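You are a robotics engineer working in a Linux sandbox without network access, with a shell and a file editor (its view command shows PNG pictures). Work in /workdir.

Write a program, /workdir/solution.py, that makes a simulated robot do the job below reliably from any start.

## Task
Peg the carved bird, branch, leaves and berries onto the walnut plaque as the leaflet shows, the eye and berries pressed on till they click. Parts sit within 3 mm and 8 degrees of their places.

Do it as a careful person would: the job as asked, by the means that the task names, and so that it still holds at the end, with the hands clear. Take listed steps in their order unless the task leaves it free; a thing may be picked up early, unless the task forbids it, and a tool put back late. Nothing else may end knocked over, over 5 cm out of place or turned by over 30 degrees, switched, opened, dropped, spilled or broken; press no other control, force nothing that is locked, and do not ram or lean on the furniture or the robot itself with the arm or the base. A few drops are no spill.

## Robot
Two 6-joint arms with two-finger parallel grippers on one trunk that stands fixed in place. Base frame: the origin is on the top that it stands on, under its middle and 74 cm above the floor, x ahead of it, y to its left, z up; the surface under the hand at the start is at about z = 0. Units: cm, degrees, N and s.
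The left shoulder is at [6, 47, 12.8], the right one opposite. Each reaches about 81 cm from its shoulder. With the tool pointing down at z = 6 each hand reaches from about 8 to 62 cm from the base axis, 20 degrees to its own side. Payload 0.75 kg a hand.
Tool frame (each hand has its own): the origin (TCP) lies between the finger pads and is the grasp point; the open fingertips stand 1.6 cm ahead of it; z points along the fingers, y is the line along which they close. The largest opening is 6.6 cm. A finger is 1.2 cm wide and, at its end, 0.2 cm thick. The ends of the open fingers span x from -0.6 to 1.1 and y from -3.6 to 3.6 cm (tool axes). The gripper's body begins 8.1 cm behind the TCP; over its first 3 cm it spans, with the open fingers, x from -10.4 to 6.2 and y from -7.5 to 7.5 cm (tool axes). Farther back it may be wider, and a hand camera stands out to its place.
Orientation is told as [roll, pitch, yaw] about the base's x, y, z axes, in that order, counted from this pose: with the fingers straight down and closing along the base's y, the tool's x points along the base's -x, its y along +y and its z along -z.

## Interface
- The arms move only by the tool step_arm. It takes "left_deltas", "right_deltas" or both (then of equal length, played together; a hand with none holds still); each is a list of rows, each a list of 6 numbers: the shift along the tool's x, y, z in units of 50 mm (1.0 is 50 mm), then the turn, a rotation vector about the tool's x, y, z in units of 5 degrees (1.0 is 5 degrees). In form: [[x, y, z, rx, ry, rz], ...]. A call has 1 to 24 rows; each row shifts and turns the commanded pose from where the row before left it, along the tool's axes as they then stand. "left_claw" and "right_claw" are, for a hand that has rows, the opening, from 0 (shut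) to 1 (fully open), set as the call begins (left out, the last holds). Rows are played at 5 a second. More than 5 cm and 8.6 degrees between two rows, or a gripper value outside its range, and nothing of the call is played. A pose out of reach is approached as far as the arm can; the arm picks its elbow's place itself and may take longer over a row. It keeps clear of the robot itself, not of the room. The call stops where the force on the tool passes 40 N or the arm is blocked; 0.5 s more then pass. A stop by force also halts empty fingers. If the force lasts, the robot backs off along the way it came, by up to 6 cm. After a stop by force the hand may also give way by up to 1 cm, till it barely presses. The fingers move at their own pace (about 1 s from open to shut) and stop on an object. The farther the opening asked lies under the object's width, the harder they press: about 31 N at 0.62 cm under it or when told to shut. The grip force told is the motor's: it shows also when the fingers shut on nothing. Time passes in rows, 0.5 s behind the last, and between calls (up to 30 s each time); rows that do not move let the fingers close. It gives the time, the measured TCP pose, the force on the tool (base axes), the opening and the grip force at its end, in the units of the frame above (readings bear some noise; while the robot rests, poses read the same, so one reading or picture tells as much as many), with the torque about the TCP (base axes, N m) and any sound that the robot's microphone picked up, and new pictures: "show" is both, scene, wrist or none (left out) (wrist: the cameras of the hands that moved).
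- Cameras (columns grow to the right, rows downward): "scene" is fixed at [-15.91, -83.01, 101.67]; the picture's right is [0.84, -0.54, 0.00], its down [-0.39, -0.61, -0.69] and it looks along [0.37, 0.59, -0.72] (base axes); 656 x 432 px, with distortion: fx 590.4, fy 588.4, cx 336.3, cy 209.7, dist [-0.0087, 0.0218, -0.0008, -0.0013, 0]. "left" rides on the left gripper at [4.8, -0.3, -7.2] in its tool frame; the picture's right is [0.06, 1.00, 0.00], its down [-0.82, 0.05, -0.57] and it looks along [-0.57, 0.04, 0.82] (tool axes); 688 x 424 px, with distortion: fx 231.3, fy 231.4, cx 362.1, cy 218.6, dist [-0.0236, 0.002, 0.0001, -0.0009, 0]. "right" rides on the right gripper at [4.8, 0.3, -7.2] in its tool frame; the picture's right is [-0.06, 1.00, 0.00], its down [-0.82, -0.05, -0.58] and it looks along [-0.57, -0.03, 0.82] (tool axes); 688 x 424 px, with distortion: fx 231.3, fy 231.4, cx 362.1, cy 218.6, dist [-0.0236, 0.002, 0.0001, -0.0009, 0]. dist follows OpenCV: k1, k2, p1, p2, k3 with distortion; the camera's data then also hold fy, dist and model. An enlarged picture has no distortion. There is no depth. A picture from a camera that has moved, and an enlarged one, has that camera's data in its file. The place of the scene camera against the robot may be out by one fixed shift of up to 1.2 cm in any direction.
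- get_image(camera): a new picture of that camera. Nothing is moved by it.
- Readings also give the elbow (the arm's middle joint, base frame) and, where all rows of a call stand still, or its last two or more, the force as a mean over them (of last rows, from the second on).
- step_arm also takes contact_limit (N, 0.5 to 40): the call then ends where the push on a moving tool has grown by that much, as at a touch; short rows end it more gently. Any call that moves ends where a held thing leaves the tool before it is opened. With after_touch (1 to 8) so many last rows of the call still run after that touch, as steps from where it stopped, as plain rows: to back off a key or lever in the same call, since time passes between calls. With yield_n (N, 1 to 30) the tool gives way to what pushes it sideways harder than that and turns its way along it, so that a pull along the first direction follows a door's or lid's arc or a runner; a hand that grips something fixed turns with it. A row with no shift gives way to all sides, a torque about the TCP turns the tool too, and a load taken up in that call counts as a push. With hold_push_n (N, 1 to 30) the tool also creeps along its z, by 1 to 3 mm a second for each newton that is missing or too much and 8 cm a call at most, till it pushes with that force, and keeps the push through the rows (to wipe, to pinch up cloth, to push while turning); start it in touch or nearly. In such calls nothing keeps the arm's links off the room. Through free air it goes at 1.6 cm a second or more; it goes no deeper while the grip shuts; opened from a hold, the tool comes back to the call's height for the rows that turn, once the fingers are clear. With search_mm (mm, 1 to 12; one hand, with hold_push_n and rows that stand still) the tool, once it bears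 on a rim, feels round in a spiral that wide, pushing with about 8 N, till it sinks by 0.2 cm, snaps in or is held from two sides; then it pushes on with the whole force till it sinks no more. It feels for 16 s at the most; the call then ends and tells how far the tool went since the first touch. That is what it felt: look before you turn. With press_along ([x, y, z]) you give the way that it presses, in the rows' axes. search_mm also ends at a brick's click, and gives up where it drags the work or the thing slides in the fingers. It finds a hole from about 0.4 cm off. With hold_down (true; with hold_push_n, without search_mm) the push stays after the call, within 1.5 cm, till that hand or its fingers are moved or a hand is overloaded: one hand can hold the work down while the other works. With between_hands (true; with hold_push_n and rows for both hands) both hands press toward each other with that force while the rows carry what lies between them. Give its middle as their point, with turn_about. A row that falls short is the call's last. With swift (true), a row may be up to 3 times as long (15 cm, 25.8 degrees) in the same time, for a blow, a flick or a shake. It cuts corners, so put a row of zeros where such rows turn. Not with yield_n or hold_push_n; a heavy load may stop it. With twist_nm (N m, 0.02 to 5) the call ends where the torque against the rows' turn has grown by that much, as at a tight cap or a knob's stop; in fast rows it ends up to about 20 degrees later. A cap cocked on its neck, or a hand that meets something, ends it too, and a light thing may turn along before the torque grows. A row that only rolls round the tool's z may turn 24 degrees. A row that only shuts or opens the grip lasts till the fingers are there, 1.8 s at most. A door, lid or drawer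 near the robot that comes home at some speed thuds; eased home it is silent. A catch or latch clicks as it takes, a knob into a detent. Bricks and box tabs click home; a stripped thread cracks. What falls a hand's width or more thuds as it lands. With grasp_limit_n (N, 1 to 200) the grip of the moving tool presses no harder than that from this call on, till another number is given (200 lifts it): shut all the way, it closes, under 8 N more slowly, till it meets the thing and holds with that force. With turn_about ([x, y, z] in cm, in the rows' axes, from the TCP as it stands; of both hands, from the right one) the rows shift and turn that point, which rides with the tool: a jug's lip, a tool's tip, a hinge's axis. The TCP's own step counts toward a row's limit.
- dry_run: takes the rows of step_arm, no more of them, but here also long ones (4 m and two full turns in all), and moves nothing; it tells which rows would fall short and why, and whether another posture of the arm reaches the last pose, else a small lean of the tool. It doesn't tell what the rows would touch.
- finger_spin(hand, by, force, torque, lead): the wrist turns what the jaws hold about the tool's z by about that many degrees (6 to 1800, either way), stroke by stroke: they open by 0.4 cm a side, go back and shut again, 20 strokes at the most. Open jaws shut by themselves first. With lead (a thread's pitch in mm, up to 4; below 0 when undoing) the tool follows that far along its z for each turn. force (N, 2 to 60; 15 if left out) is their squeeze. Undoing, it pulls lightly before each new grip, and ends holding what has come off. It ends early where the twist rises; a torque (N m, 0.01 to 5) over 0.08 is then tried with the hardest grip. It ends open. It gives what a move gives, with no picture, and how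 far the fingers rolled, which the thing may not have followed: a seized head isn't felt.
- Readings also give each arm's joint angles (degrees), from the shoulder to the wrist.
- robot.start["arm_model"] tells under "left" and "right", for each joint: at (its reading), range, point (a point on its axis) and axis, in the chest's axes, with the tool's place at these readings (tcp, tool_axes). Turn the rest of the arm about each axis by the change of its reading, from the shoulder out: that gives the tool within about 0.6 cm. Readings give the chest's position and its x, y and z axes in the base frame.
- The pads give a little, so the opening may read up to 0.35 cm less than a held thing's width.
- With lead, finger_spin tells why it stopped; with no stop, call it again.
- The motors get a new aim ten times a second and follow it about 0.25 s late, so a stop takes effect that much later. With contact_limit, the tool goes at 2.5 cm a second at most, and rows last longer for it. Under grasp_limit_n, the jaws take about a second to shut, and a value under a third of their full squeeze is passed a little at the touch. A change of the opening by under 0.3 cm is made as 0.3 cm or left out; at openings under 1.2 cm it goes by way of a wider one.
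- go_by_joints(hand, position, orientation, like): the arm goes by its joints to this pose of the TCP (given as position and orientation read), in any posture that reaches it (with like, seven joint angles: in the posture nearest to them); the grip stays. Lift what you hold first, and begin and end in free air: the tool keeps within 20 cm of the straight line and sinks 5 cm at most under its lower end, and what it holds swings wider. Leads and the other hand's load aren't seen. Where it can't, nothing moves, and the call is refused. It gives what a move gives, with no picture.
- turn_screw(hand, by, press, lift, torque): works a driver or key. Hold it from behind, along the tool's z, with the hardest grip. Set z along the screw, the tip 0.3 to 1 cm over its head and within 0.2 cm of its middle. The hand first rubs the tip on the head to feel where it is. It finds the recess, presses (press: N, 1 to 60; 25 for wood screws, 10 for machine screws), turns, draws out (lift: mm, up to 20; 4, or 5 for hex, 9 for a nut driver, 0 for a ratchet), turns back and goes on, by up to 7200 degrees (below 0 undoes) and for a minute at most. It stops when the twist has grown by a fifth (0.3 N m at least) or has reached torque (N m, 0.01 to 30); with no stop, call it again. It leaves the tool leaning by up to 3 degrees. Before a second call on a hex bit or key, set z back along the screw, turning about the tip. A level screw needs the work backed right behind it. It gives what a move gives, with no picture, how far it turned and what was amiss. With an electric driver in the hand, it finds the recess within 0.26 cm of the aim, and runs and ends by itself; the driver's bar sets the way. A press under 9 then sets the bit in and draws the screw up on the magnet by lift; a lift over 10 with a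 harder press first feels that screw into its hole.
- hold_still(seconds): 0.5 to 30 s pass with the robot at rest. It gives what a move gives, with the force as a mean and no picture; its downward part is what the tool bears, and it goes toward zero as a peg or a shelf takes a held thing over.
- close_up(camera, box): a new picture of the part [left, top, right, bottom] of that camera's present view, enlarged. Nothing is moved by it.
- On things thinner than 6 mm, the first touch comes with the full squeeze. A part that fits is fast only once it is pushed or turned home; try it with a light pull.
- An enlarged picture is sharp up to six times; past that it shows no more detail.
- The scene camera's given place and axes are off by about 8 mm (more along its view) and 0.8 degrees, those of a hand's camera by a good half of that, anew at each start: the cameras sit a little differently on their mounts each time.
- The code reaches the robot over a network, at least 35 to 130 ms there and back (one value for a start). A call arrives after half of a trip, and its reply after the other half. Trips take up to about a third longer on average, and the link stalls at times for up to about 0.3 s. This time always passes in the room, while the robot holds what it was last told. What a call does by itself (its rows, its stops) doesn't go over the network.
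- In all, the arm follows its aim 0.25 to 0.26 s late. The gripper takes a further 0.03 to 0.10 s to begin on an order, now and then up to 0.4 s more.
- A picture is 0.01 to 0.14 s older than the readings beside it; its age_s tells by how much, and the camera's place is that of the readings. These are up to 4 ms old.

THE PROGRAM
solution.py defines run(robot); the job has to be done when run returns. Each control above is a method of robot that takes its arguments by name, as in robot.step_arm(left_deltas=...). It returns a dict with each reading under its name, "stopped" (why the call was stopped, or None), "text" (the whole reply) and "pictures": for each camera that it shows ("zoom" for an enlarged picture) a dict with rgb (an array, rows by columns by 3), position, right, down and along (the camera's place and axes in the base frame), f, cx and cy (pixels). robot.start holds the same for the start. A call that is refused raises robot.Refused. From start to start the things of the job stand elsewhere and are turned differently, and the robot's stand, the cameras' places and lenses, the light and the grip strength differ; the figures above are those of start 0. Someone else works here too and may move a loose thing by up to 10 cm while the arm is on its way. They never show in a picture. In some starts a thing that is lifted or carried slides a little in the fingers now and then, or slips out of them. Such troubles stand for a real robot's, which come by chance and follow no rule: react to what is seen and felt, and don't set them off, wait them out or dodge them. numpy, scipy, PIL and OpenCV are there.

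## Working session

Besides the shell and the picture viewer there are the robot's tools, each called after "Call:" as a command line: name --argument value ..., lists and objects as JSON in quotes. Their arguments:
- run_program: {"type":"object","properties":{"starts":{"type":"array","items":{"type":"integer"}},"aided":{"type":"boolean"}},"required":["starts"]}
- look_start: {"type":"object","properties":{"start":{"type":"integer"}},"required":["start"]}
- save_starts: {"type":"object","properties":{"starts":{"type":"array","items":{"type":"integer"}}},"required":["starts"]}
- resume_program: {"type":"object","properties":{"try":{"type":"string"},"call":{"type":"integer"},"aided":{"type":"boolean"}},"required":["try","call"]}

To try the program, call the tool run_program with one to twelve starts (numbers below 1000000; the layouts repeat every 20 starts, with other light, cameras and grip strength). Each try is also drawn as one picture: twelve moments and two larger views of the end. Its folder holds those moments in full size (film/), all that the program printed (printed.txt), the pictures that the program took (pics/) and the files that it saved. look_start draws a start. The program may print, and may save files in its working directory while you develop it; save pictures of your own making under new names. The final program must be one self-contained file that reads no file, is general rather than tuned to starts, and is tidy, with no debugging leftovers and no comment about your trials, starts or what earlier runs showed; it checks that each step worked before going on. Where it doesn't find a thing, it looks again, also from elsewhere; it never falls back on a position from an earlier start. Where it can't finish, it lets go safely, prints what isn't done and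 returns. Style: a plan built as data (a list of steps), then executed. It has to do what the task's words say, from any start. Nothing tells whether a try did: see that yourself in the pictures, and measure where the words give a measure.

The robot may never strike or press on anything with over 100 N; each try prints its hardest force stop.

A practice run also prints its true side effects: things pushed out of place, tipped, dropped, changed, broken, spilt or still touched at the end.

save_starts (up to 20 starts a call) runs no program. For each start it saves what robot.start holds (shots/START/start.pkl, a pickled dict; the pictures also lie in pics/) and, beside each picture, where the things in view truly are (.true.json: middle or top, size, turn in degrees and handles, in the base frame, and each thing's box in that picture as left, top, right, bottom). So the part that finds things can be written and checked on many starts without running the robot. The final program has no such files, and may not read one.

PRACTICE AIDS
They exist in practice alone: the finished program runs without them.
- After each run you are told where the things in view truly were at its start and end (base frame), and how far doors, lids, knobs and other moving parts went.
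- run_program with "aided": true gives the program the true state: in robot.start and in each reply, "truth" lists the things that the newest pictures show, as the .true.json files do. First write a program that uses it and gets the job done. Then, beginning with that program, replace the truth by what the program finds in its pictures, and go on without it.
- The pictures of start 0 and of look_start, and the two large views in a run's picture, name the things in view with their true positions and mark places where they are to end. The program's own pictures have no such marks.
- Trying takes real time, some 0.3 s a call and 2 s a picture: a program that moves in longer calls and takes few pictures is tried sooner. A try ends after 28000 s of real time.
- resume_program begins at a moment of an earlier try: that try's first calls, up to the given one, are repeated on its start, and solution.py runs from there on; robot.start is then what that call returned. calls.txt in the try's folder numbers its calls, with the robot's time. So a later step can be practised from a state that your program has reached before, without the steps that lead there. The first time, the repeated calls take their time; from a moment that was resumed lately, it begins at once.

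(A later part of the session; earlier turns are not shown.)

View /workdir/pics/m.png

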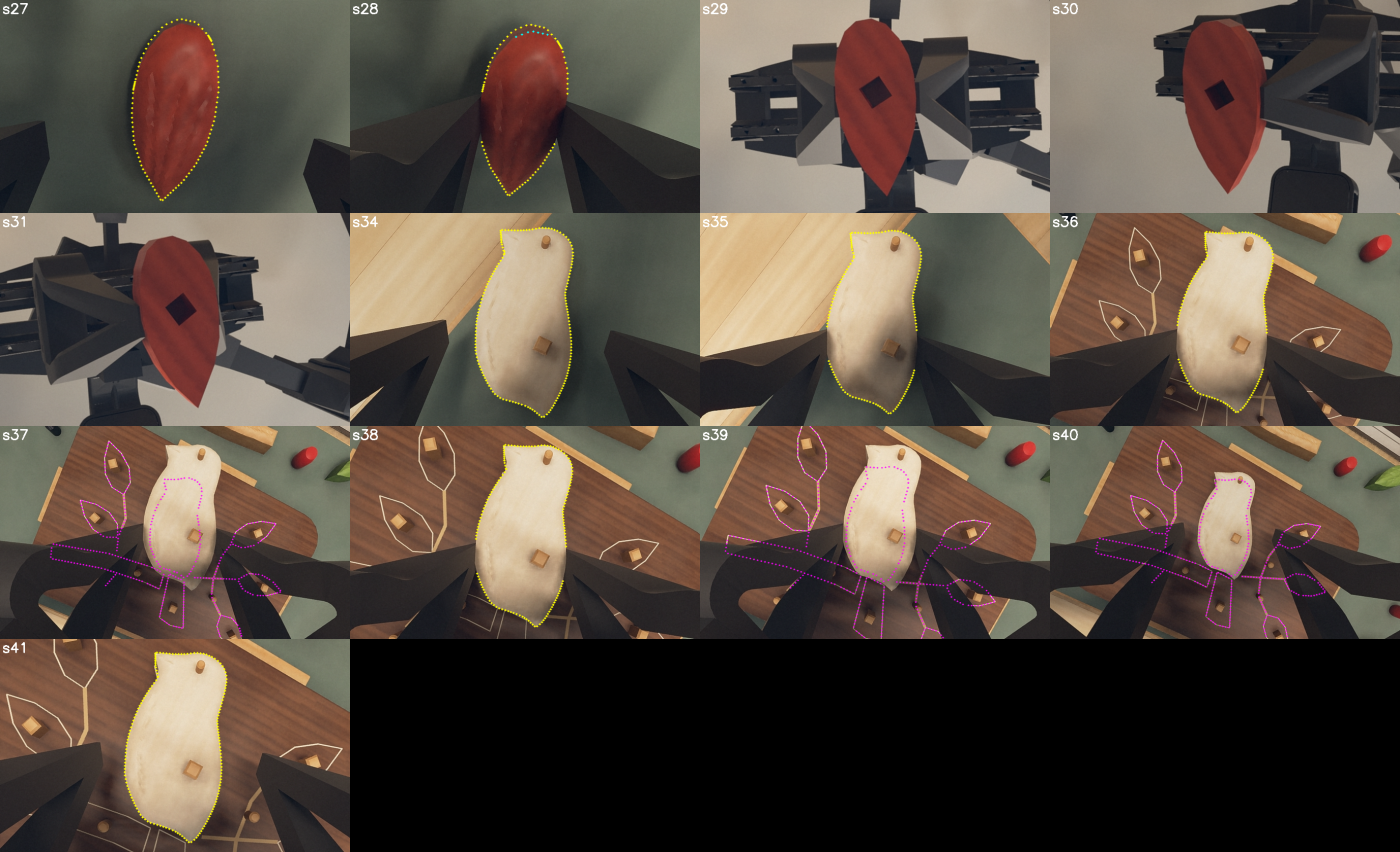

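```bash
cd /workdir && wc -l src/* && cat build.sh devtools.py e9.py && cat src/10_geometry.py src/30_view.py
```

```text
   90 src/10_geometry.py
   26 src/20_plaque_data.py
  184 src/30_view.py
   40 src/35_fingers.py
   75 src/40_shape.py
   70 src/42_kinds.py
  162 src/44_track.py
   70 src/50_arm.py
  155 src/55_servo.py
   72 src/60_calibration.py
  149 src/70_bench.py
  188 src/75_grips.py
  162 src/80_worker.py
  167 src/85_skills.py
 1610 total
#!/bin/bash
# build.sh [extra files] : concatenates src into solution.py
cd /workdir; cat src/*.py "$@" > solution.py
import pickle
np.set_printoptions(precision=2,suppress=True,linewidth=200)
SHOTS=[];TAG=[''];EXTRA={};VERBOSE=0;TRACE=0;CALLS=[0];NOW=[0]
def keep(arm,view,reply):
    CALLS[0]+=1
    p=dict(reply['pictures']['zoom']);p['rgb']=cv2.imencode('.png',p['rgb'][...,::-1])[1]
    p.update(tag=TAG[0],hand=arm.side,camera=view.camera,fingers=arm.fingers,opening=arm.opening,truth=reply.get('truth'),q=arm.q,extra=dict(EXTRA),mat=arm.mat,call=CALLS[0],fits=[])
    view.s=p;SHOTS.append(p)
def dump(robot,**k): pickle.dump((SHOTS,dict({k:v for k,v in robot.start.items() if k!='pictures'},**k)),open('shots.pkl','wb'))
def log(*a): print(f'[{CALLS[0]} s{len(SHOTS)-1} {NOW[0]:.0f}s]',*[round(float(x),2) if isinstance(x,(float,np.floating)) else x for x in a])
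def odd(arm,reply):
    CALLS[0]+=1;NOW[0]=reply['time_s']
    ls=[l for l in reply['text'].split('\n') if l and not l.startswith(('left','right','chest','time_s'))]
    if (ls or reply.get('stopped')) and reply['time_s']>0: log('REPLY',reply.get('stopped'),ls)
def trace(arm,what,error,goal=None):
    if TRACE: log('  ',what,np.round(error*10,1),'' if goal is None else np.round(turn_vector(goal[:3,:3]@arm.tool[:3,:3].T)/DEG,1),arm.force,'lag',np.round((arm.aim-arm.q)/DEG,1))
def tw(T): x=twist(T);return f'{np.round(x[:3]*10,1)}mm {np.round(x[3:]/DEG,1)}deg'
def where(kind,T): return f'{kind.name} at {np.round(apply(T,kind.shape.middle),1)} yaw {np.arctan2(T[1,0],T[0,0])/DEG:.0f} tilt {tilt_of(T)/DEG:.0f}'
def mark(view,kind,T): view.s['fits'].append((kind if isinstance(kind,str) else kind.name,T))
def run(robot):
    global TRACE
    try:
        arms=[Arm(robot,s) for s in('left','right')]
        TAG[0]='cal';bench=Bench(calibrate(arms));w=Worker(arms,bench);w.survey(0)
        L,R=arms
        for k in range(3):
          try:
            part=w.find(WING);g=[g for g in cross_grips(WING) if strain(L,part.pose@g.tool,g.hull,bench.heights(part))<9];g.sort(key=lambda g:g.cost)
            hold=pick(w,part,Move(0,L,g[0],part.pose,None,False));TAG[0]='under';break
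          except Setback as e: log(e);recover(w)
        L.go(shift(-6,0,12)@L.tool)
        for yaw,pitch in((-90,-75),(-70,-85),(-110,-80)):
            L.go(hand_pose([30,6,22],yaw*DEG,pitch*DEG));c=apply(L.tool@hold.pose,WING.shape.middle)
            R.go(hand_pose(c+[0,-9,-3.5],90*DEG,-70*DEG));EXTRA['wing']=L.tool@hold.pose;R.look([c],3.5)
        EXTRA.clear();R.go(rest_pose(R));L.go(shift(0,0,10)@part.pose@inv(hold.pose));set_down(w,hold,part.pose)
        for step in [PLAN[2],PLAN[4],PLAN[5],PLAN[10]]:
            TRACE=step.name in('eye','berry 1')
            fit_step(w,step)
    finally: dump(robot)
"""Peg the carved bird, branch, leaves and berries onto the walnut plaque.

Lengths are in cm.  A pose is a 4 x 4 matrix; a twist is a shift followed by a rotation vector.
"""
from dataclasses import dataclass, field
from functools import lru_cache
from itertools import product

import cv2
import numpy as np
from scipy.ndimage import gaussian_filter1d
from scipy.optimize import least_squares
from scipy.spatial.transform import Rotation

DEG = np.pi / 180
UP = np.array([0.0, 0.0, 1.0])


class Setback(Exception):
    """A step did not work this time."""


# ------------------------------------------------------------------------------------ geometry

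def turn(vector):
    return cv2.Rodrigues(np.asarray(vector, float))[0]


def turn_vector(rotation):
    return Rotation.from_matrix(rotation).as_rotvec()


def pose(rotation=None, position=(0, 0, 0)):
    result = np.eye(4)
    if rotation is not None:
        result[:3, :3] = rotation
    result[:3, 3] = position
    return result


def flat_pose(x, y, z, yaw):
    return pose(turn([0, 0, yaw]), (x, y, z))


def shift(x, y, z):
    return pose(None, (x, y, z))


def inv(T):
    return pose(T[:3, :3].T, -T[:3, :3].T @ T[:3, 3])


def twist(T):
    return np.r_[T[:3, 3], turn_vector(T[:3, :3])]


def from_twist(x):
    return pose(turn(x[3:]), x[:3])


def apply(T, points):
    return np.asarray(points, float) @ T[:3, :3].T + T[:3, 3]


def unit(v):
    v = np.asarray(v, float)
    return v / (np.linalg.norm(v, axis=-1, keepdims=True) + 1e-12)


def yaw_of(T):
    return np.arctan2(T[1, 0] - T[0, 1], T[0, 0] + T[1, 1])


def tilt_of(T):
    return np.arccos(np.clip(T[2, 2], -1, 1))


def wrap(angle):
    return (angle + np.pi) % (2 * np.pi) - np.pi


def lift(xy, z):
    """Plane points as points in space at height z."""
    xy = np.asarray(xy, float)
    return np.concatenate([xy, np.broadcast_to(z, xy.shape[:-1])[..., None]], -1)


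def hand_pose(position, yaw=0.0, pitch=0.0):
    """A tool pose with the fingers down; a positive pitch swings the camera side up."""
    return pose(turn([0, 0, yaw]) @ turn([0, pitch, 0]) @ np.diag([-1.0, 1, -1]), position)


# -------------------------------------------------------------------------------------- pictures

# A tone is (log red/green, log green/blue, log green): shade changes only the last of the three.
MAT_TONE = np.array([-0.08, 0.11, 4.9])


class View:
    """An undistorted picture with the camera's pose as the robot reads it."""

    def __init__(self, picture):
        self.rgb = picture["rgb"].astype(np.float32)
        red, green, blue = np.moveaxis(np.log(self.rgb + 8), -1, 0)
        self.tones = np.dstack([red - green, green - blue, green])
        self.mat = MAT_TONE
        self.f = picture["f"]
        self.centre = np.array([picture["cx"], picture["cy"]])
        axes = np.array([picture["right"], picture["down"], picture["along"]]).T
        self.read = pose(Rotation.from_matrix(axes).as_matrix(), picture["position"])
        self.camera = self.read
        self.hidden = np.zeros(self.rgb.shape[:2], np.uint8)

    def project(self, points):
        """Pixels of points that are given in the camera's frame."""
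        return points[..., :2] / np.maximum(points[..., 2:], 0.5) * self.f + self.centre

    def ground(self, pixels, z):
        """Where the rays through these pixels meet the level z."""
        rays = lift((np.asarray(pixels) - self.centre) / self.f, 1.0) @ self.camera[:3, :3].T
        return self.camera[:3, 3] + rays * (z - self.camera[2, 3]) / np.minimum(rays[..., 2:], -1e-3)

    def toward(self, point, z):
        """Where the ray through this point meets the level z."""
        eye = self.camera[:3, 3]
        return point + (eye - point) * (z - point[2]) / (eye[2] - point[2])

    def shows(self, pixels, mask=None, margin=3):
        height, width = self.hidden.shape
        inside = ((pixels > margin) & (pixels < [width - 1 - margin, height - 1 - margin])).all(-1)
        column, row = np.moveaxis(np.where(inside[..., None], pixels + 0.5, 0).astype(int), -1, 0)
        return inside & ((self.hidden if mask is None else mask)[row, column] == 0)


def sample(image, pixels):
    if not pixels.size:
        return np.zeros(pixels.shape[:-1] + image.shape[2:], np.float32)
    pixels = pixels.astype(np.float32)
    return cv2.remap(image, pixels[..., 0], pixels[..., 1], cv2.INTER_CUBIC, borderMode=cv2.BORDER_REPLICATE)


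def grown(mask, pixels):
    return cv2.dilate(mask, np.ones((2 * pixels + 1,) * 2, np.uint8))


def peak(profiles, score):
    """The best-scoring local maximum of each profile: its place in samples and its score."""
    inner = profiles[:, 1:-1]
    score = np.where((inner >= profiles[:, :-2]) & (inner >= profiles[:, 2:]), score[:, 1:-1], -1)
    rows, best = np.arange(len(profiles)), score.argmax(1) + 1
    before, at, after = (profiles[rows, best + k] for k in (-1, 0, 1))
    return best + np.clip(0.5 * (before - after) / (before - 2 * at + after - 1e-9), -0.5, 0.5), score.max(1)


def image_normals(view, T, points, tangents):
    pixels = view.project(apply(T, points))
    along = unit(view.project(apply(T, points + 0.01 * tangents)) - pixels)
    return pixels, along[:, ::-1] * [1, -1]


@dataclass
class Matches:
    """Model points, and for each the line in the picture on which it was found."""
    points: np.ndarray
    pixels: np.ndarray
    normals: np.ndarray
    sigmas: np.ndarray

    @staticmethod
    def join(groups):
        return Matches(*(np.concatenate([getattr(g, name) for g in groups])
                         for name in ("points", "pixels", "normals", "sigmas")))

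    def errors(self, view, T):
        return ((self.pixels - view.project(apply(T, self.points))) * self.normals).sum(1)


def solve_pose(view, T, matches, prior, prior_weight, scale):
    """Robust least squares for a model's pose in the camera's frame; gives it with its information."""
    for _ in range(4):
        X = apply(T, matches.points)
        slope = np.c_[matches.normals, -(matches.normals * X[:, :2]).sum(1) / X[:, 2]] * view.f / X[:, 2:]
        slope = slope @ T[:3, :3]
        J = np.c_[slope, np.cross(matches.points, slope)]
        errors = matches.errors(view, T)
        weights = 1 / (matches.sigmas ** 2 * (1 + (errors / scale) ** 2) ** 2 * max(scale, 1) ** 2)
        information = J.T @ (J * weights[:, None])
        pull = J.T @ (weights * errors) + prior_weight @ twist(inv(T) @ prior)
        T = T @ from_twist(np.linalg.solve(information + prior_weight, pull))
    return T, information


def pose_weight(position, tilt, yaw=None):
    """Information matrix of a pose that is known to within these amounts."""
    return np.diag(1 / np.r_[np.broadcast_to(position, 3), tilt, tilt, yaw or tilt] ** 2)


# ------------------------------------------------------------------------------ seeing the plaque

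def plaque_lines(covered=()):
    """Start, end and width of each inlaid line that no part lies on."""
    lines = [(a, b, 0.2) for twig in TWIGS for a, b in zip(twig, twig[1:])]
    for name, outline in INLAYS.items():
        if name not in covered:
            lines += [(a, b, 0.07) for a, b in zip(outline, np.roll(outline, -1, 0))]
    return [(np.array(a), np.array(b), width) for a, b, width in lines]


def line_samples(lines, step=0.2):
    rows = []
    for a, b, width in lines:
        length = np.linalg.norm(b - a)
        rows += [(*(a + (b - a) * t / length), 0, *unit(b - a), 0, width) for t in np.arange(0.15, length - 0.15, step)]
    rows = np.array(rows)
    return rows[:, :3], rows[:, 3:6], rows[:, 6]


def match_lines(view, T, samples, reach, mask=None):
    """Look for the bright inlay within reach of each sample; also tells how many samples were in view."""
    points, tangents, widths = samples
    seen = view.shows(view.project(apply(T, points)), mask, 6) & (apply(T, points)[:, 2] > 1)
    points, tangents, widths = points[seen], tangents[seen], widths[seen]
    if not len(points):
        return Matches(points, np.zeros((0, 2)), np.zeros((0, 2)), widths), 0
    across = np.cross(UP, tangents)
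    offsets = np.arange(-reach - 0.26, reach + 0.27, 0.02)
    strip = points[:, None] + across[:, None] * offsets[:, None]
    light = sum(sample(view.rgb[..., 1], view.project(apply(T, strip + k * tangents[:, None])))
                for k in (-0.06, 0, 0.06))
    light = np.log(np.maximum(light, 0) + 20)
    narrow, broad = (gaussian_filter1d(light, sigma, axis=1) for sigma in (1.5, 3))
    middle = np.where(widths[:, None] < 0.1, narrow, broad)[:, 12:-12]
    place, contrast = peak(middle, middle - np.maximum(narrow[:, :-24], narrow[:, 24:]))
    found = points + across * (offsets[12] + 0.02 * place)[:, None]
    pixels, normals = image_normals(view, T, found, tangents)
    good = contrast > 0.2
    return Matches(points[good], pixels[good], normals[good], np.full(good.sum(), 0.7)), len(points)


def search_plaque(view, around, span, yaws):
    """Template search for the inlay pattern in the levelled picture; gives a score and the plaque's pose."""
    scale = 8
    steps = np.arange(-span * scale, span * scale) / scale
    grid = lift(np.stack(np.meshgrid(steps + around[0], steps + around[1]), -1), PLAQUE_TOP)
    X = apply(inv(view.camera), grid)
    pixels = view.project(X)
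    light = np.log(view.rgb[..., 1] + 10)
    ridges = np.minimum(cv2.morphologyEx(light, cv2.MORPH_TOPHAT, np.ones((9, 9))), 0.4)
    ridges = sample(cv2.GaussianBlur(ridges, (0, 0), 1), pixels) * (view.shows(pixels) & (X[..., 2] > 1))
    ridges = cv2.GaussianBlur(ridges.astype(np.float32), (0, 0), 1.2)
    ridges -= cv2.GaussianBlur(ridges, (0, 0), 4)
    half, best = 13 * scale, (-np.inf,)
    for yaw in yaws:
        for size in (0.94, 1.0, 1.06):
            template = np.zeros((2 * half + 1,) * 2, np.float32)
            for a, b, _ in plaque_lines():
                ends = apply(flat_pose(0, 0, 0, yaw), lift([a, b], 0))[:, :2] * size * scale + half
                cv2.line(template, *map(tuple, np.rint(ends * 16).astype(int)), 1, 1, cv2.LINE_8, 4)
            template = cv2.GaussianBlur(template, (0, 0), 1)
            _, score, _, corner = cv2.minMaxLoc(cv2.matchTemplate(ridges, template / template.sum(), cv2.TM_CCORR))
            best = max(best, (score, yaw, size, corner))
    score, yaw, size, corner = best
    centre = lift((np.array(corner) + half) / scale - span + around[:2], PLAQUE_TOP)
    eye = view.camera[:3, 3]
    return score, flat_pose(*(eye + (centre - eye) / size), yaw)


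def fit_plaque(view, T, weight, reaches=(0.6, 0.5, 0.35, 0.2, 0.12, 0.1)):
    """Refine the bare plaque's pose in the camera's frame; gives it, its information and the share of lines found."""
    samples, prior = line_samples(plaque_lines()), T
    for reach in reaches:
        matches, count = match_lines(view, T, samples, reach)
        T, information = solve_pose(view, T, matches, prior, weight, max(1, 0.5 * reach * view.f / T[2, 3]))
    return T, information, (abs(matches.errors(view, T)) < 1).sum() / max(count, 100)
```

```bash
cd /workdir && cat src/40_shape.py src/42_kinds.py src/44_track.py
```

```text
# ------------------------------------------------------------------------------- seeing the parts

class Shape:
    """A solid made of stacked rings (counter-clockwise, lowest first), with samples along its edges."""

    def __init__(self, rings, rounded=False):
        self.rings = rings
        self.corners = rings.reshape(-1, 3)
        self.middle = (self.corners.min(0) + self.corners.max(0)) / 2
        self.size = np.ptp(self.corners, axis=0)
        index = np.arange(len(self.corners)).reshape(rings.shape[:2])
        beside = np.roll(index, -1, 1)
        self.quads = np.stack([index[:-1], beside[:-1], beside[1:], index[1:]], -1).reshape(-1, 4)
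        a, b, c, d = self.corners[self.quads.T]
        walls = unit(np.cross(c - a, d - b)).reshape(len(rings) - 1, -1, 3)
        level = np.broadcast_to(UP, walls[:1].shape)
        faces = np.concatenate([-level, walls, level])
        starts, ends = np.r_[index, index[:-1]].ravel(), np.r_[beside, index[1:]].ravel()
        pairs = np.stack([np.r_[faces[:-1], np.roll(walls, 1, 1)], np.r_[faces[1:], walls]], 2).reshape(-1, 2, 3)
        spans = self.corners[ends] - self.corners[starts]
        step = np.clip(self.size.max() / 40, 0.07, 0.16)
        counts = np.maximum(np.rint(np.linalg.norm(spans, axis=1) / step).astype(int), 1)
        edge = np.repeat(np.arange(len(counts)), counts)
        along = np.concatenate([(np.arange(count) + 0.5) / count for count in counts])
        self.points = self.corners[starts][edge] + spans[edge] * along[:, None]
        self.tangents, self.faces = unit(spans)[edge], pairs[edge]
        self.sharp = (self.faces[:, 0] * self.faces[:, 1]).sum(1) < 0.8
        if rounded:
            self.sharp &= np.maximum(starts, ends)[edge] < index[-1, 0]

    def draw(self, size, pixels):
        """The solid's silhouette, given the pixels of its corners."""
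        pixels = np.rint(np.clip(pixels, -9000, 9000) * 16).astype(np.int32)
        mask = np.zeros(size, np.uint8)
        for quad in pixels[self.quads]:
            cv2.fillConvexPoly(mask, quad, 1, shift=4)
        for cap in pixels.reshape(len(self.rings), -1, 2)[[0, -1]]:
            cv2.fillPoly(mask, [cap], 1, shift=4)
        return mask

    def mask(self, view, T):
        return self.draw(view.hidden.shape, view.project(apply(T, self.corners)))

    def edges(self, view, T):
        """The samples on the outline and on creases in view: index, pixel, outward normal, is on the outline."""
        front = (self.faces * unit(inv(T)[:3, 3] - self.points)[:, None]).sum(2)
        outline = front.prod(1) < 0
        chosen = np.flatnonzero(outline | (self.sharp & (front.min(1) > 0.15)))
        points, outline = self.points[chosen], outline[chosen]
        pixels, normals = image_normals(view, T, points, self.tangents[chosen])
        outward = view.project(apply(T, points + 0.01 * self.faces[chosen].sum(1))) - pixels
        normals *= np.sign((outward * normals).sum(1))[:, None]
        seen = view.shows(pixels) & (~outline | view.shows(pixels + 2 * normals, self.mask(view, T), 0))
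        return chosen[seen], pixels[seen], normals[seen], outline[seen]


def carving(polygon, wall, rise=0.25):
    """A flat part with upright walls and a rounded top; its outline cuts the polygon's blunt corners."""
    polygon = np.array(polygon, float)[::-1]
    outline = []
    for before, corner, after in zip(np.roll(polygon, 1, 0), polygon, np.roll(polygon, -1, 0)):
        blunt = unit(corner - before) @ unit(after - corner) > 0.45
        outline += [corner + (before - corner) / 4, corner + (after - corner) / 4] if blunt else [corner]
    inward = unit(np.roll(outline, -1, 0) - outline)[:, ::-1] * [-1, 1]
    before = np.roll(inward, 1, 0)
    mitre = (inward + before) / (1 + (inward * before).sum(1, keepdims=True))
    return Shape(np.array([lift(outline, 0), lift(outline, wall), lift(outline + 0.25 * mitre, wall + rise)]), True)


def bead(profile):
    """A turned part, from its radius at each height."""
    angles = np.arange(28) * 2 * np.pi / 28
    return Shape(np.array([lift(radius * np.c_[np.cos(angles), np.sin(angles)], z) for radius, z in profile]))


@dataclass(eq=False)
class Kind:
    """A kind of part.  Its own frame has the origin under the grip point and x along the part's length."""
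    name: str
    shape: Shape
    tone: tuple          # its tone less the mat's
    spread: tuple        # how much that varies
    holes: list          # x, y of the holes in its underside
    rolls: tuple = (0, 180, 90, -90)   # the ways it can lie, in degrees about x
    round: bool = False
    grip_points: tuple = (0,)          # where along x the fingers may take it


def own(place, points):
    """Points of the plaque's plane in the frame of the part that has this place."""
    return apply(inv(place), lift(points, 0))[:, :2]


BODY_HEIGHT = 1.6
BRANCH_PLACE = flat_pose(-5.0, -3.36, 0, 7.2 * DEG)
TAIL_PLACE = flat_pose(2.1, -4.4, 0, -73 * DEG)
BODY_PLACE = flat_pose(-0.61, 1.59, 0, -68 * DEG)
WING_PLACE = flat_pose(0.0, -0.44, 0, -59.4 * DEG)
WING_PEG, WING_HOLE = (0.269, 1.726), (0.0, 0.0)
WING_OUTLINE = [(1.587, -3.099), (-0.101, -2.11), (-1.123, -0.677), (-1.518, 0.546), (-1.301, 1.736),
                (-0.388, 2.128), (0.613, 1.417), (1.511, -0.1), (1.802, -1.691)]

BRANCH = Kind("branch", carving(own(BRANCH_PLACE, INLAYS["branch"]), 1.23), (0.28, 0.24, 0.45), (0.11, 0.12, 0.35),
              own(BRANCH_PLACE, [(-8.658, -4.177), (-2.439, -3.029)]), grip_points=(-2.2, -1, 0, 1, 2.2))
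TAIL = Kind("tail", carving(own(TAIL_PLACE, INLAYS["tail"]), 1.1), (0.49, 0.29, -0.2), (0.1, 0.13, 0.4),
            own(TAIL_PLACE, [(2.171, -4.789)]))
BODY = Kind("body", carving(own(BODY_PLACE, INLAYS["body"]), 1.23), (0.12, -0.02, 0.6), (0.09, 0.08, 0.35),
            own(BODY_PLACE, [(-1.811, 4.884), (0.179, 0.225)]), (0, 180))
WING = Kind("wing", carving(own(WING_PLACE, WING_OUTLINE), 1.0), (0.8, 0.07, -0.55), (0.22, 0.14, 0.6),
            own(WING_PLACE, [WING_HOLE]))
LEAF = Kind("leaf", carving(LEAF_INLAY, 1.1), (-0.05, 0.48, 0.1), (0.1, 0.2, 0.6), [(-0.05, 0)])
EYE = Kind("eye", bead([(0.5, 0), (0.5, 0.75), (0.3, 1.0)]), (0.05, -0.15, -0.8), (0.13, 0.15, 0.4),
           [(0, 0)], (0, 90, 180), True)
BERRY = Kind("berry", bead([(0.7, 0), (0.8, 0.2), (0.8, 1.05), (0.6, 1.47), (0.25, 1.59)]), (0.95, -0.05, -0.55),
             (0.35, 0.14, 0.7), [(0, 0)], (0, 90), True)
KINDS = [BRANCH, TAIL, BODY, WING, LEAF, EYE, BERRY]


@dataclass(eq=False)
class Step:
    """One part of the leaflet: where it belongs on the plaque, or on the earlier step that carries its peg."""
    name: str
    kind: Kind
    place: np.ndarray
    peg: float = 0.9     # height of its peg
    on: str = None
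    click: bool = False


def on_body(x, y):
    return inv(BODY_PLACE) @ shift(x, y, BODY_HEIGHT)


PLAN = [
    Step("branch", BRANCH, BRANCH_PLACE),
    Step("tail", TAIL, TAIL_PLACE),
    Step("body", BODY, BODY_PLACE),
    Step("wing", WING, on_body(*WING_PEG) @ shift(*-np.array(WING_HOLE), 0) @ WING_PLACE, peg=0.7, on="body"),
    Step("eye", EYE, on_body(-1.718, 6.343), peg=0.5, on="body", click=True),
    *[Step(f"leaf {i + 1}", LEAF, flat_pose(x, y, 0, yaw * DEG)) for i, (x, y, yaw) in enumerate(LEAF_PLACES)],
    *[Step(f"berry {i + 1}", BERRY, shift(x, y, 0), click=True)
      for i, (x, y) in enumerate([(-5.058, -6.785), (4.697, 1.224), (5.387, -2.185)])],
]


EDGE_GAIN = np.array([1.5, 1.2, 0.5], np.float32)


def likeness(tones, tone, spread):
    return np.exp(-0.5 * (((tones - tone) / spread) ** 2).sum(-1)).astype(np.float32)


def edge_field(layers, floor):
    """Each pixel's edge as a vector at twice its angle, of a length near one where the edge is clear."""
    gx, gy = (np.atleast_3d(cv2.Sobel(layers, -1, *order, scale=1 / 8)) for order in ((1, 0), (0, 1)))
    xx, yy, xy = (gx * gx).sum(2), (gy * gy).sum(2), (gx * gy).sum(2)
    return np.dstack([xx - yy, 2 * xy]) / (xx + yy + floor ** 2)[..., None]


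@lru_cache(maxsize=None)
def templates(kind, roll, scale):
    """For each yaw of a part that lies with this roll: its rotation, and its face and edges as seen from above."""
    half, fine, result = int((kind.shape.size.max() / 2 + 0.9) * scale), 4, []
    for yaw in range(0, 360, 360 if kind.round and roll != 90 else 30 if kind.round else 6 if half > 4 * scale else 10):
        rotation = turn([0, 0, yaw * DEG]) @ turn([roll * DEG, 0, 0])
        corners = (kind.shape.corners - kind.shape.middle) @ rotation.T
        face = kind.shape.draw((fine * (2 * half + 1),) * 2, (corners[:, :2] * scale + half + 0.5) * fine - 0.5)
        face = cv2.resize(face.astype(np.float32), None, fx=1 / fine, fy=1 / fine, interpolation=cv2.INTER_AREA)
        edges, face = edge_field(face, 0.3), cv2.erode(face, np.ones((2, 2)))
        result.append((rotation, face / face.sum(), edges / np.linalg.norm(edges, axis=2).sum()))
    return result


class Overhead:
    """A view redrawn as seen from straight above, on the level z."""

    def __init__(self, view, low, high, z, scale, allowed, on_rim=None):
        self.view, self.scale = view, scale
        self.grid = lift(np.stack(np.meshgrid(*(np.arange(a, b, 1 / scale) for a, b in zip(low, high))), -1), z)
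        X = apply(inv(view.camera), self.grid)
        pixels = view.project(X)
        self.seen = view.shows(pixels) & (X[..., 2] > 1) & allowed(self.grid)
        blur = max(0.7, 0.4 * view.f / (view.camera[2, 3] - z) / scale)
        self.tones = sample(cv2.GaussianBlur(view.tones, (0, 0), blur), pixels) - view.mat.astype(np.float32)
        self.edges = edge_field(self.tones * EDGE_GAIN, 0.02) * self.seen[..., None]
        if on_rim:
            self.edges[on_rim(self.grid)] = 0

    def spot(self, kind, roll, count):
        """The best places for a part with this roll: score, middle and rotation of each."""
        like = np.sqrt(likeness(self.tones, kind.tone, kind.spread)) * self.seen
        options = templates(kind, roll, self.scale)
        half = len(options[0][1]) // 2
        left, top, width, height = cv2.boundingRect((cv2.blur(like, (3, 3)) > 0.4).astype(np.uint8))
        if not width:
            return []
        like, edges = (cv2.copyMakeBorder(layer, *[half] * 4, cv2.BORDER_CONSTANT)[
            top:top + height + 2 * half, left:left + width + 2 * half] for layer in (like, self.edges))
        scores = np.array([cv2.matchTemplate(like, face, cv2.TM_CCORR) * cv2.matchTemplate(edges, outline, cv2.TM_CCORR)
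                           for _, face, outline in options])
        best, found = scores.max(0), []
        for _ in range(count):
            row, column = np.unravel_index(best.argmax(), best.shape)
            rotation = options[scores[:, row, column].argmax()][0]
            found.append((best[row, column], self.grid[top + row, left + column], rotation))
            cv2.circle(best, (int(column), int(row)), int(0.45 * kind.shape.size.max() * self.scale), -1, -1)
        return found


def match_edges(view, kind, T, reach):
    """Look for a part's edges within reach of where this pose puts them; also tells which samples are outline."""
    index, pixels, normals, outline = kind.shape.edges(view, T)
    reach = max(2.0, reach * view.f / np.linalg.norm(T[:3, 3]))
    step = max(0.5, reach / 12)
    offsets = np.arange(-reach - 5 * step, reach + 5.1 * step, step)
    line = pixels[:, None] + normals[:, None] * offsets[:, None]
    tones = sum(sample(view.tones, line + k * (1 + step) * normals[:, None, ::-1] * [1, -1]) for k in (-1, 0, 1)) / 3
    change = 10 * np.linalg.norm(gaussian_filter1d(tones, 2, axis=1, order=1) * EDGE_GAIN, axis=2)
    like = likeness(gaussian_filter1d(tones, 1, axis=1) - view.mat, kind.tone, np.multiply(kind.spread, (1.3, 1.3, 3)))
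    inner, outer = np.roll(like, 4, 1), np.roll(like, -4, 1)
    fitting = (0.15 + inner) * np.where(outline[:, None], 1.2 - np.minimum(outer / (inner + 0.05), 1), 0.2 + outer)
    score = np.minimum(change, 0.5 + 0.3 * change) * fitting * np.exp(-0.5 * (offsets / reach) ** 2)
    place, _ = peak(change, score * (abs(offsets) < reach + step))
    strength = change[np.arange(len(place)), np.rint(place).astype(int)]
    found = pixels + normals * (offsets[0] + step * place)[:, None]
    sigmas = np.where(outline, 1.0, 2.0) * np.clip(0.3 / (strength + 1e-6), 0.7, 2)
    good = (strength > 0.1) & view.shows(found)
    return Matches(kind.shape.points[index], found, normals, np.where(good, sigmas, np.inf)), outline


def axes(pixels):
    """The two main directions of a cloud of pixels."""
    return np.linalg.eigh(np.cov(pixels.T))[1].T if len(pixels) > 2 else np.eye(2)


def fit_part(view, kind, T, weight, reaches):
    """Refine a part's pose in the camera's frame; gives it with a score from 0 to 1."""
    prior = T
    for reach in reaches:
        matches, _ = match_edges(view, kind, T, reach)
        T, _ = solve_pose(view, T, matches, prior, weight, max(1, 0.4 * reach * view.f / np.linalg.norm(T[:3, 3])))
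    matches, outline = match_edges(view, kind, T, 0.06)
    tolerance = max(0.8, 0.015 * view.f / np.linalg.norm(T[:3, 3]))
    fits = np.isfinite(matches.sigmas) / (1 + (matches.errors(view, T) / tolerance) ** 4)
    sides = [outline & (matches.normals @ way > 0.7) for way in np.r_[axes(matches.pixels), -axes(matches.pixels)]]
    weakest = min([fits[side].mean() for side in sides if side.sum() > 4], default=0)
    inside = cv2.erode(kind.shape.mask(view, T), np.ones((5, 5))) > view.hidden
    like = likeness(view.tones[inside][::7] - view.mat, kind.tone, np.multiply(kind.spread, (1.3, 1.3, 3))) > 0.1
    return T, fits[outline].sum() / max(outline.sum(), 25) * min(1, 0.6 + 0.7 * weakest) * min(1, like.sum() / (0.7 * len(like) + 1))


def hole_contrast(view, kind, T):
    """How much darker the part's holes look than the face around them, or None where they face away."""
    if unit(inv(T)[:3, 3] - kind.shape.middle)[2] > -0.3:
        return None
    circle = np.c_[np.cos(np.arange(8) * np.pi / 4), np.sin(np.arange(8) * np.pi / 4)]
    rim = min(0.62, 0.42 * kind.shape.size[1])
    inside, around = (sample(view.tones[..., 2], view.project(apply(T, lift(
        np.array(kind.holes)[:, None] + radius * circle, 0)))) for radius in (0.3 * rim, rim))
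    return np.median(around) - np.median(inside)


def read_part(view, kind, near, span, bench):
    """Try each way in which a part can lie near this point; gives the best score and pose."""
    low, high = (near[:2] + sign * (span + kind.shape.size.max() / 2 + 0.5) for sign in (-1, 1))
    overhead = Overhead(view, low, high, bench.floor(near) + 0.7 * kind.shape.size[2], 12 if kind.round else 6,
                        bench.open_ground(True), bench.on_rim)
    guesses = []
    for roll in kind.rolls:
        for score, middle, rotation in overhead.spot(kind, roll, 1):
            middle = view.toward(middle, bench.floor(middle) + np.ptp(kind.shape.corners @ rotation[2]) / 2)
            yaws = [0, 180] if not kind.round else [0, 60, 120, 180, 240, 300] if roll == 90 else [0]
            guesses += [(score, pose(turn([0, 0, yaw * DEG]) @ rotation, middle) @ shift(*-kind.shape.middle))
                        for yaw in yaws]
    results = []
    for score, guess in guesses:
        if score > 0.6 * max(score for score, _ in guesses):
            T, score = fit_part(view, kind, inv(view.camera) @ guess, pose_weight(0.3, 4 * DEG, 10 * DEG),
                                (0.5, 0.4, 0.3, 0.2, 0.12, 0.08))
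            hole = hole_contrast(view, kind, T)
            results.append((score + (0 if hole is None else np.clip(hole - 0.25, -0.2, 0.2)), view.camera @ T))
            if VERBOSE: print('   ',round(score,2),hole and round(hole,2),np.round(apply(view.camera@T,kind.shape.middle),2),round(tilt_of(view.camera@T)/DEG),round(np.arctan2(*(view.camera@T)[1::-1,0])/DEG))  #DEV
    return max(results, key=lambda result: result[0], default=(0, None))


def fit_assembly(view, T, placed):
    """Refine the plaque's pose in the camera's frame by its inlay and its parts; also gives the share found."""
    samples, prior, hidden = line_samples(plaque_lines(placed)), T, view.hidden
    for reach in (0.4, 0.3, 0.2, 0.12, 0.1):
        masks = {name: grown(part.kind.shape.mask(view, T @ part.pose), 2) for name, part in placed.items()}
        lines, count = match_lines(view, T, samples, reach, np.max([hidden, *masks.values()], 0))
        groups = [lines]
        for name, part in placed.items():
            if masks[name].any():
                view.hidden = np.max([hidden] + [mask for other, mask in masks.items() if other != name], 0)
                matches, outline = match_edges(view, part.kind, T @ part.pose, reach)
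                groups.append(Matches(apply(part.pose, matches.points)[outline], matches.pixels[outline],
                                      matches.normals[outline], 2 * matches.sigmas[outline]))
                count += outline.sum()
        view.hidden = hidden
        matches = Matches.join(groups)
        T, _ = solve_pose(view, T, matches, prior, pose_weight(0.2, 0.3 * DEG, 0.6 * DEG),
                          max(1, 0.4 * reach * view.f / np.linalg.norm(T[:3, 3])))
    view.dev = matches  #DEV
    return T, ((abs(matches.errors(view, T)) < 1.2) & np.isfinite(matches.sigmas)).sum() / max(count, 40)
```

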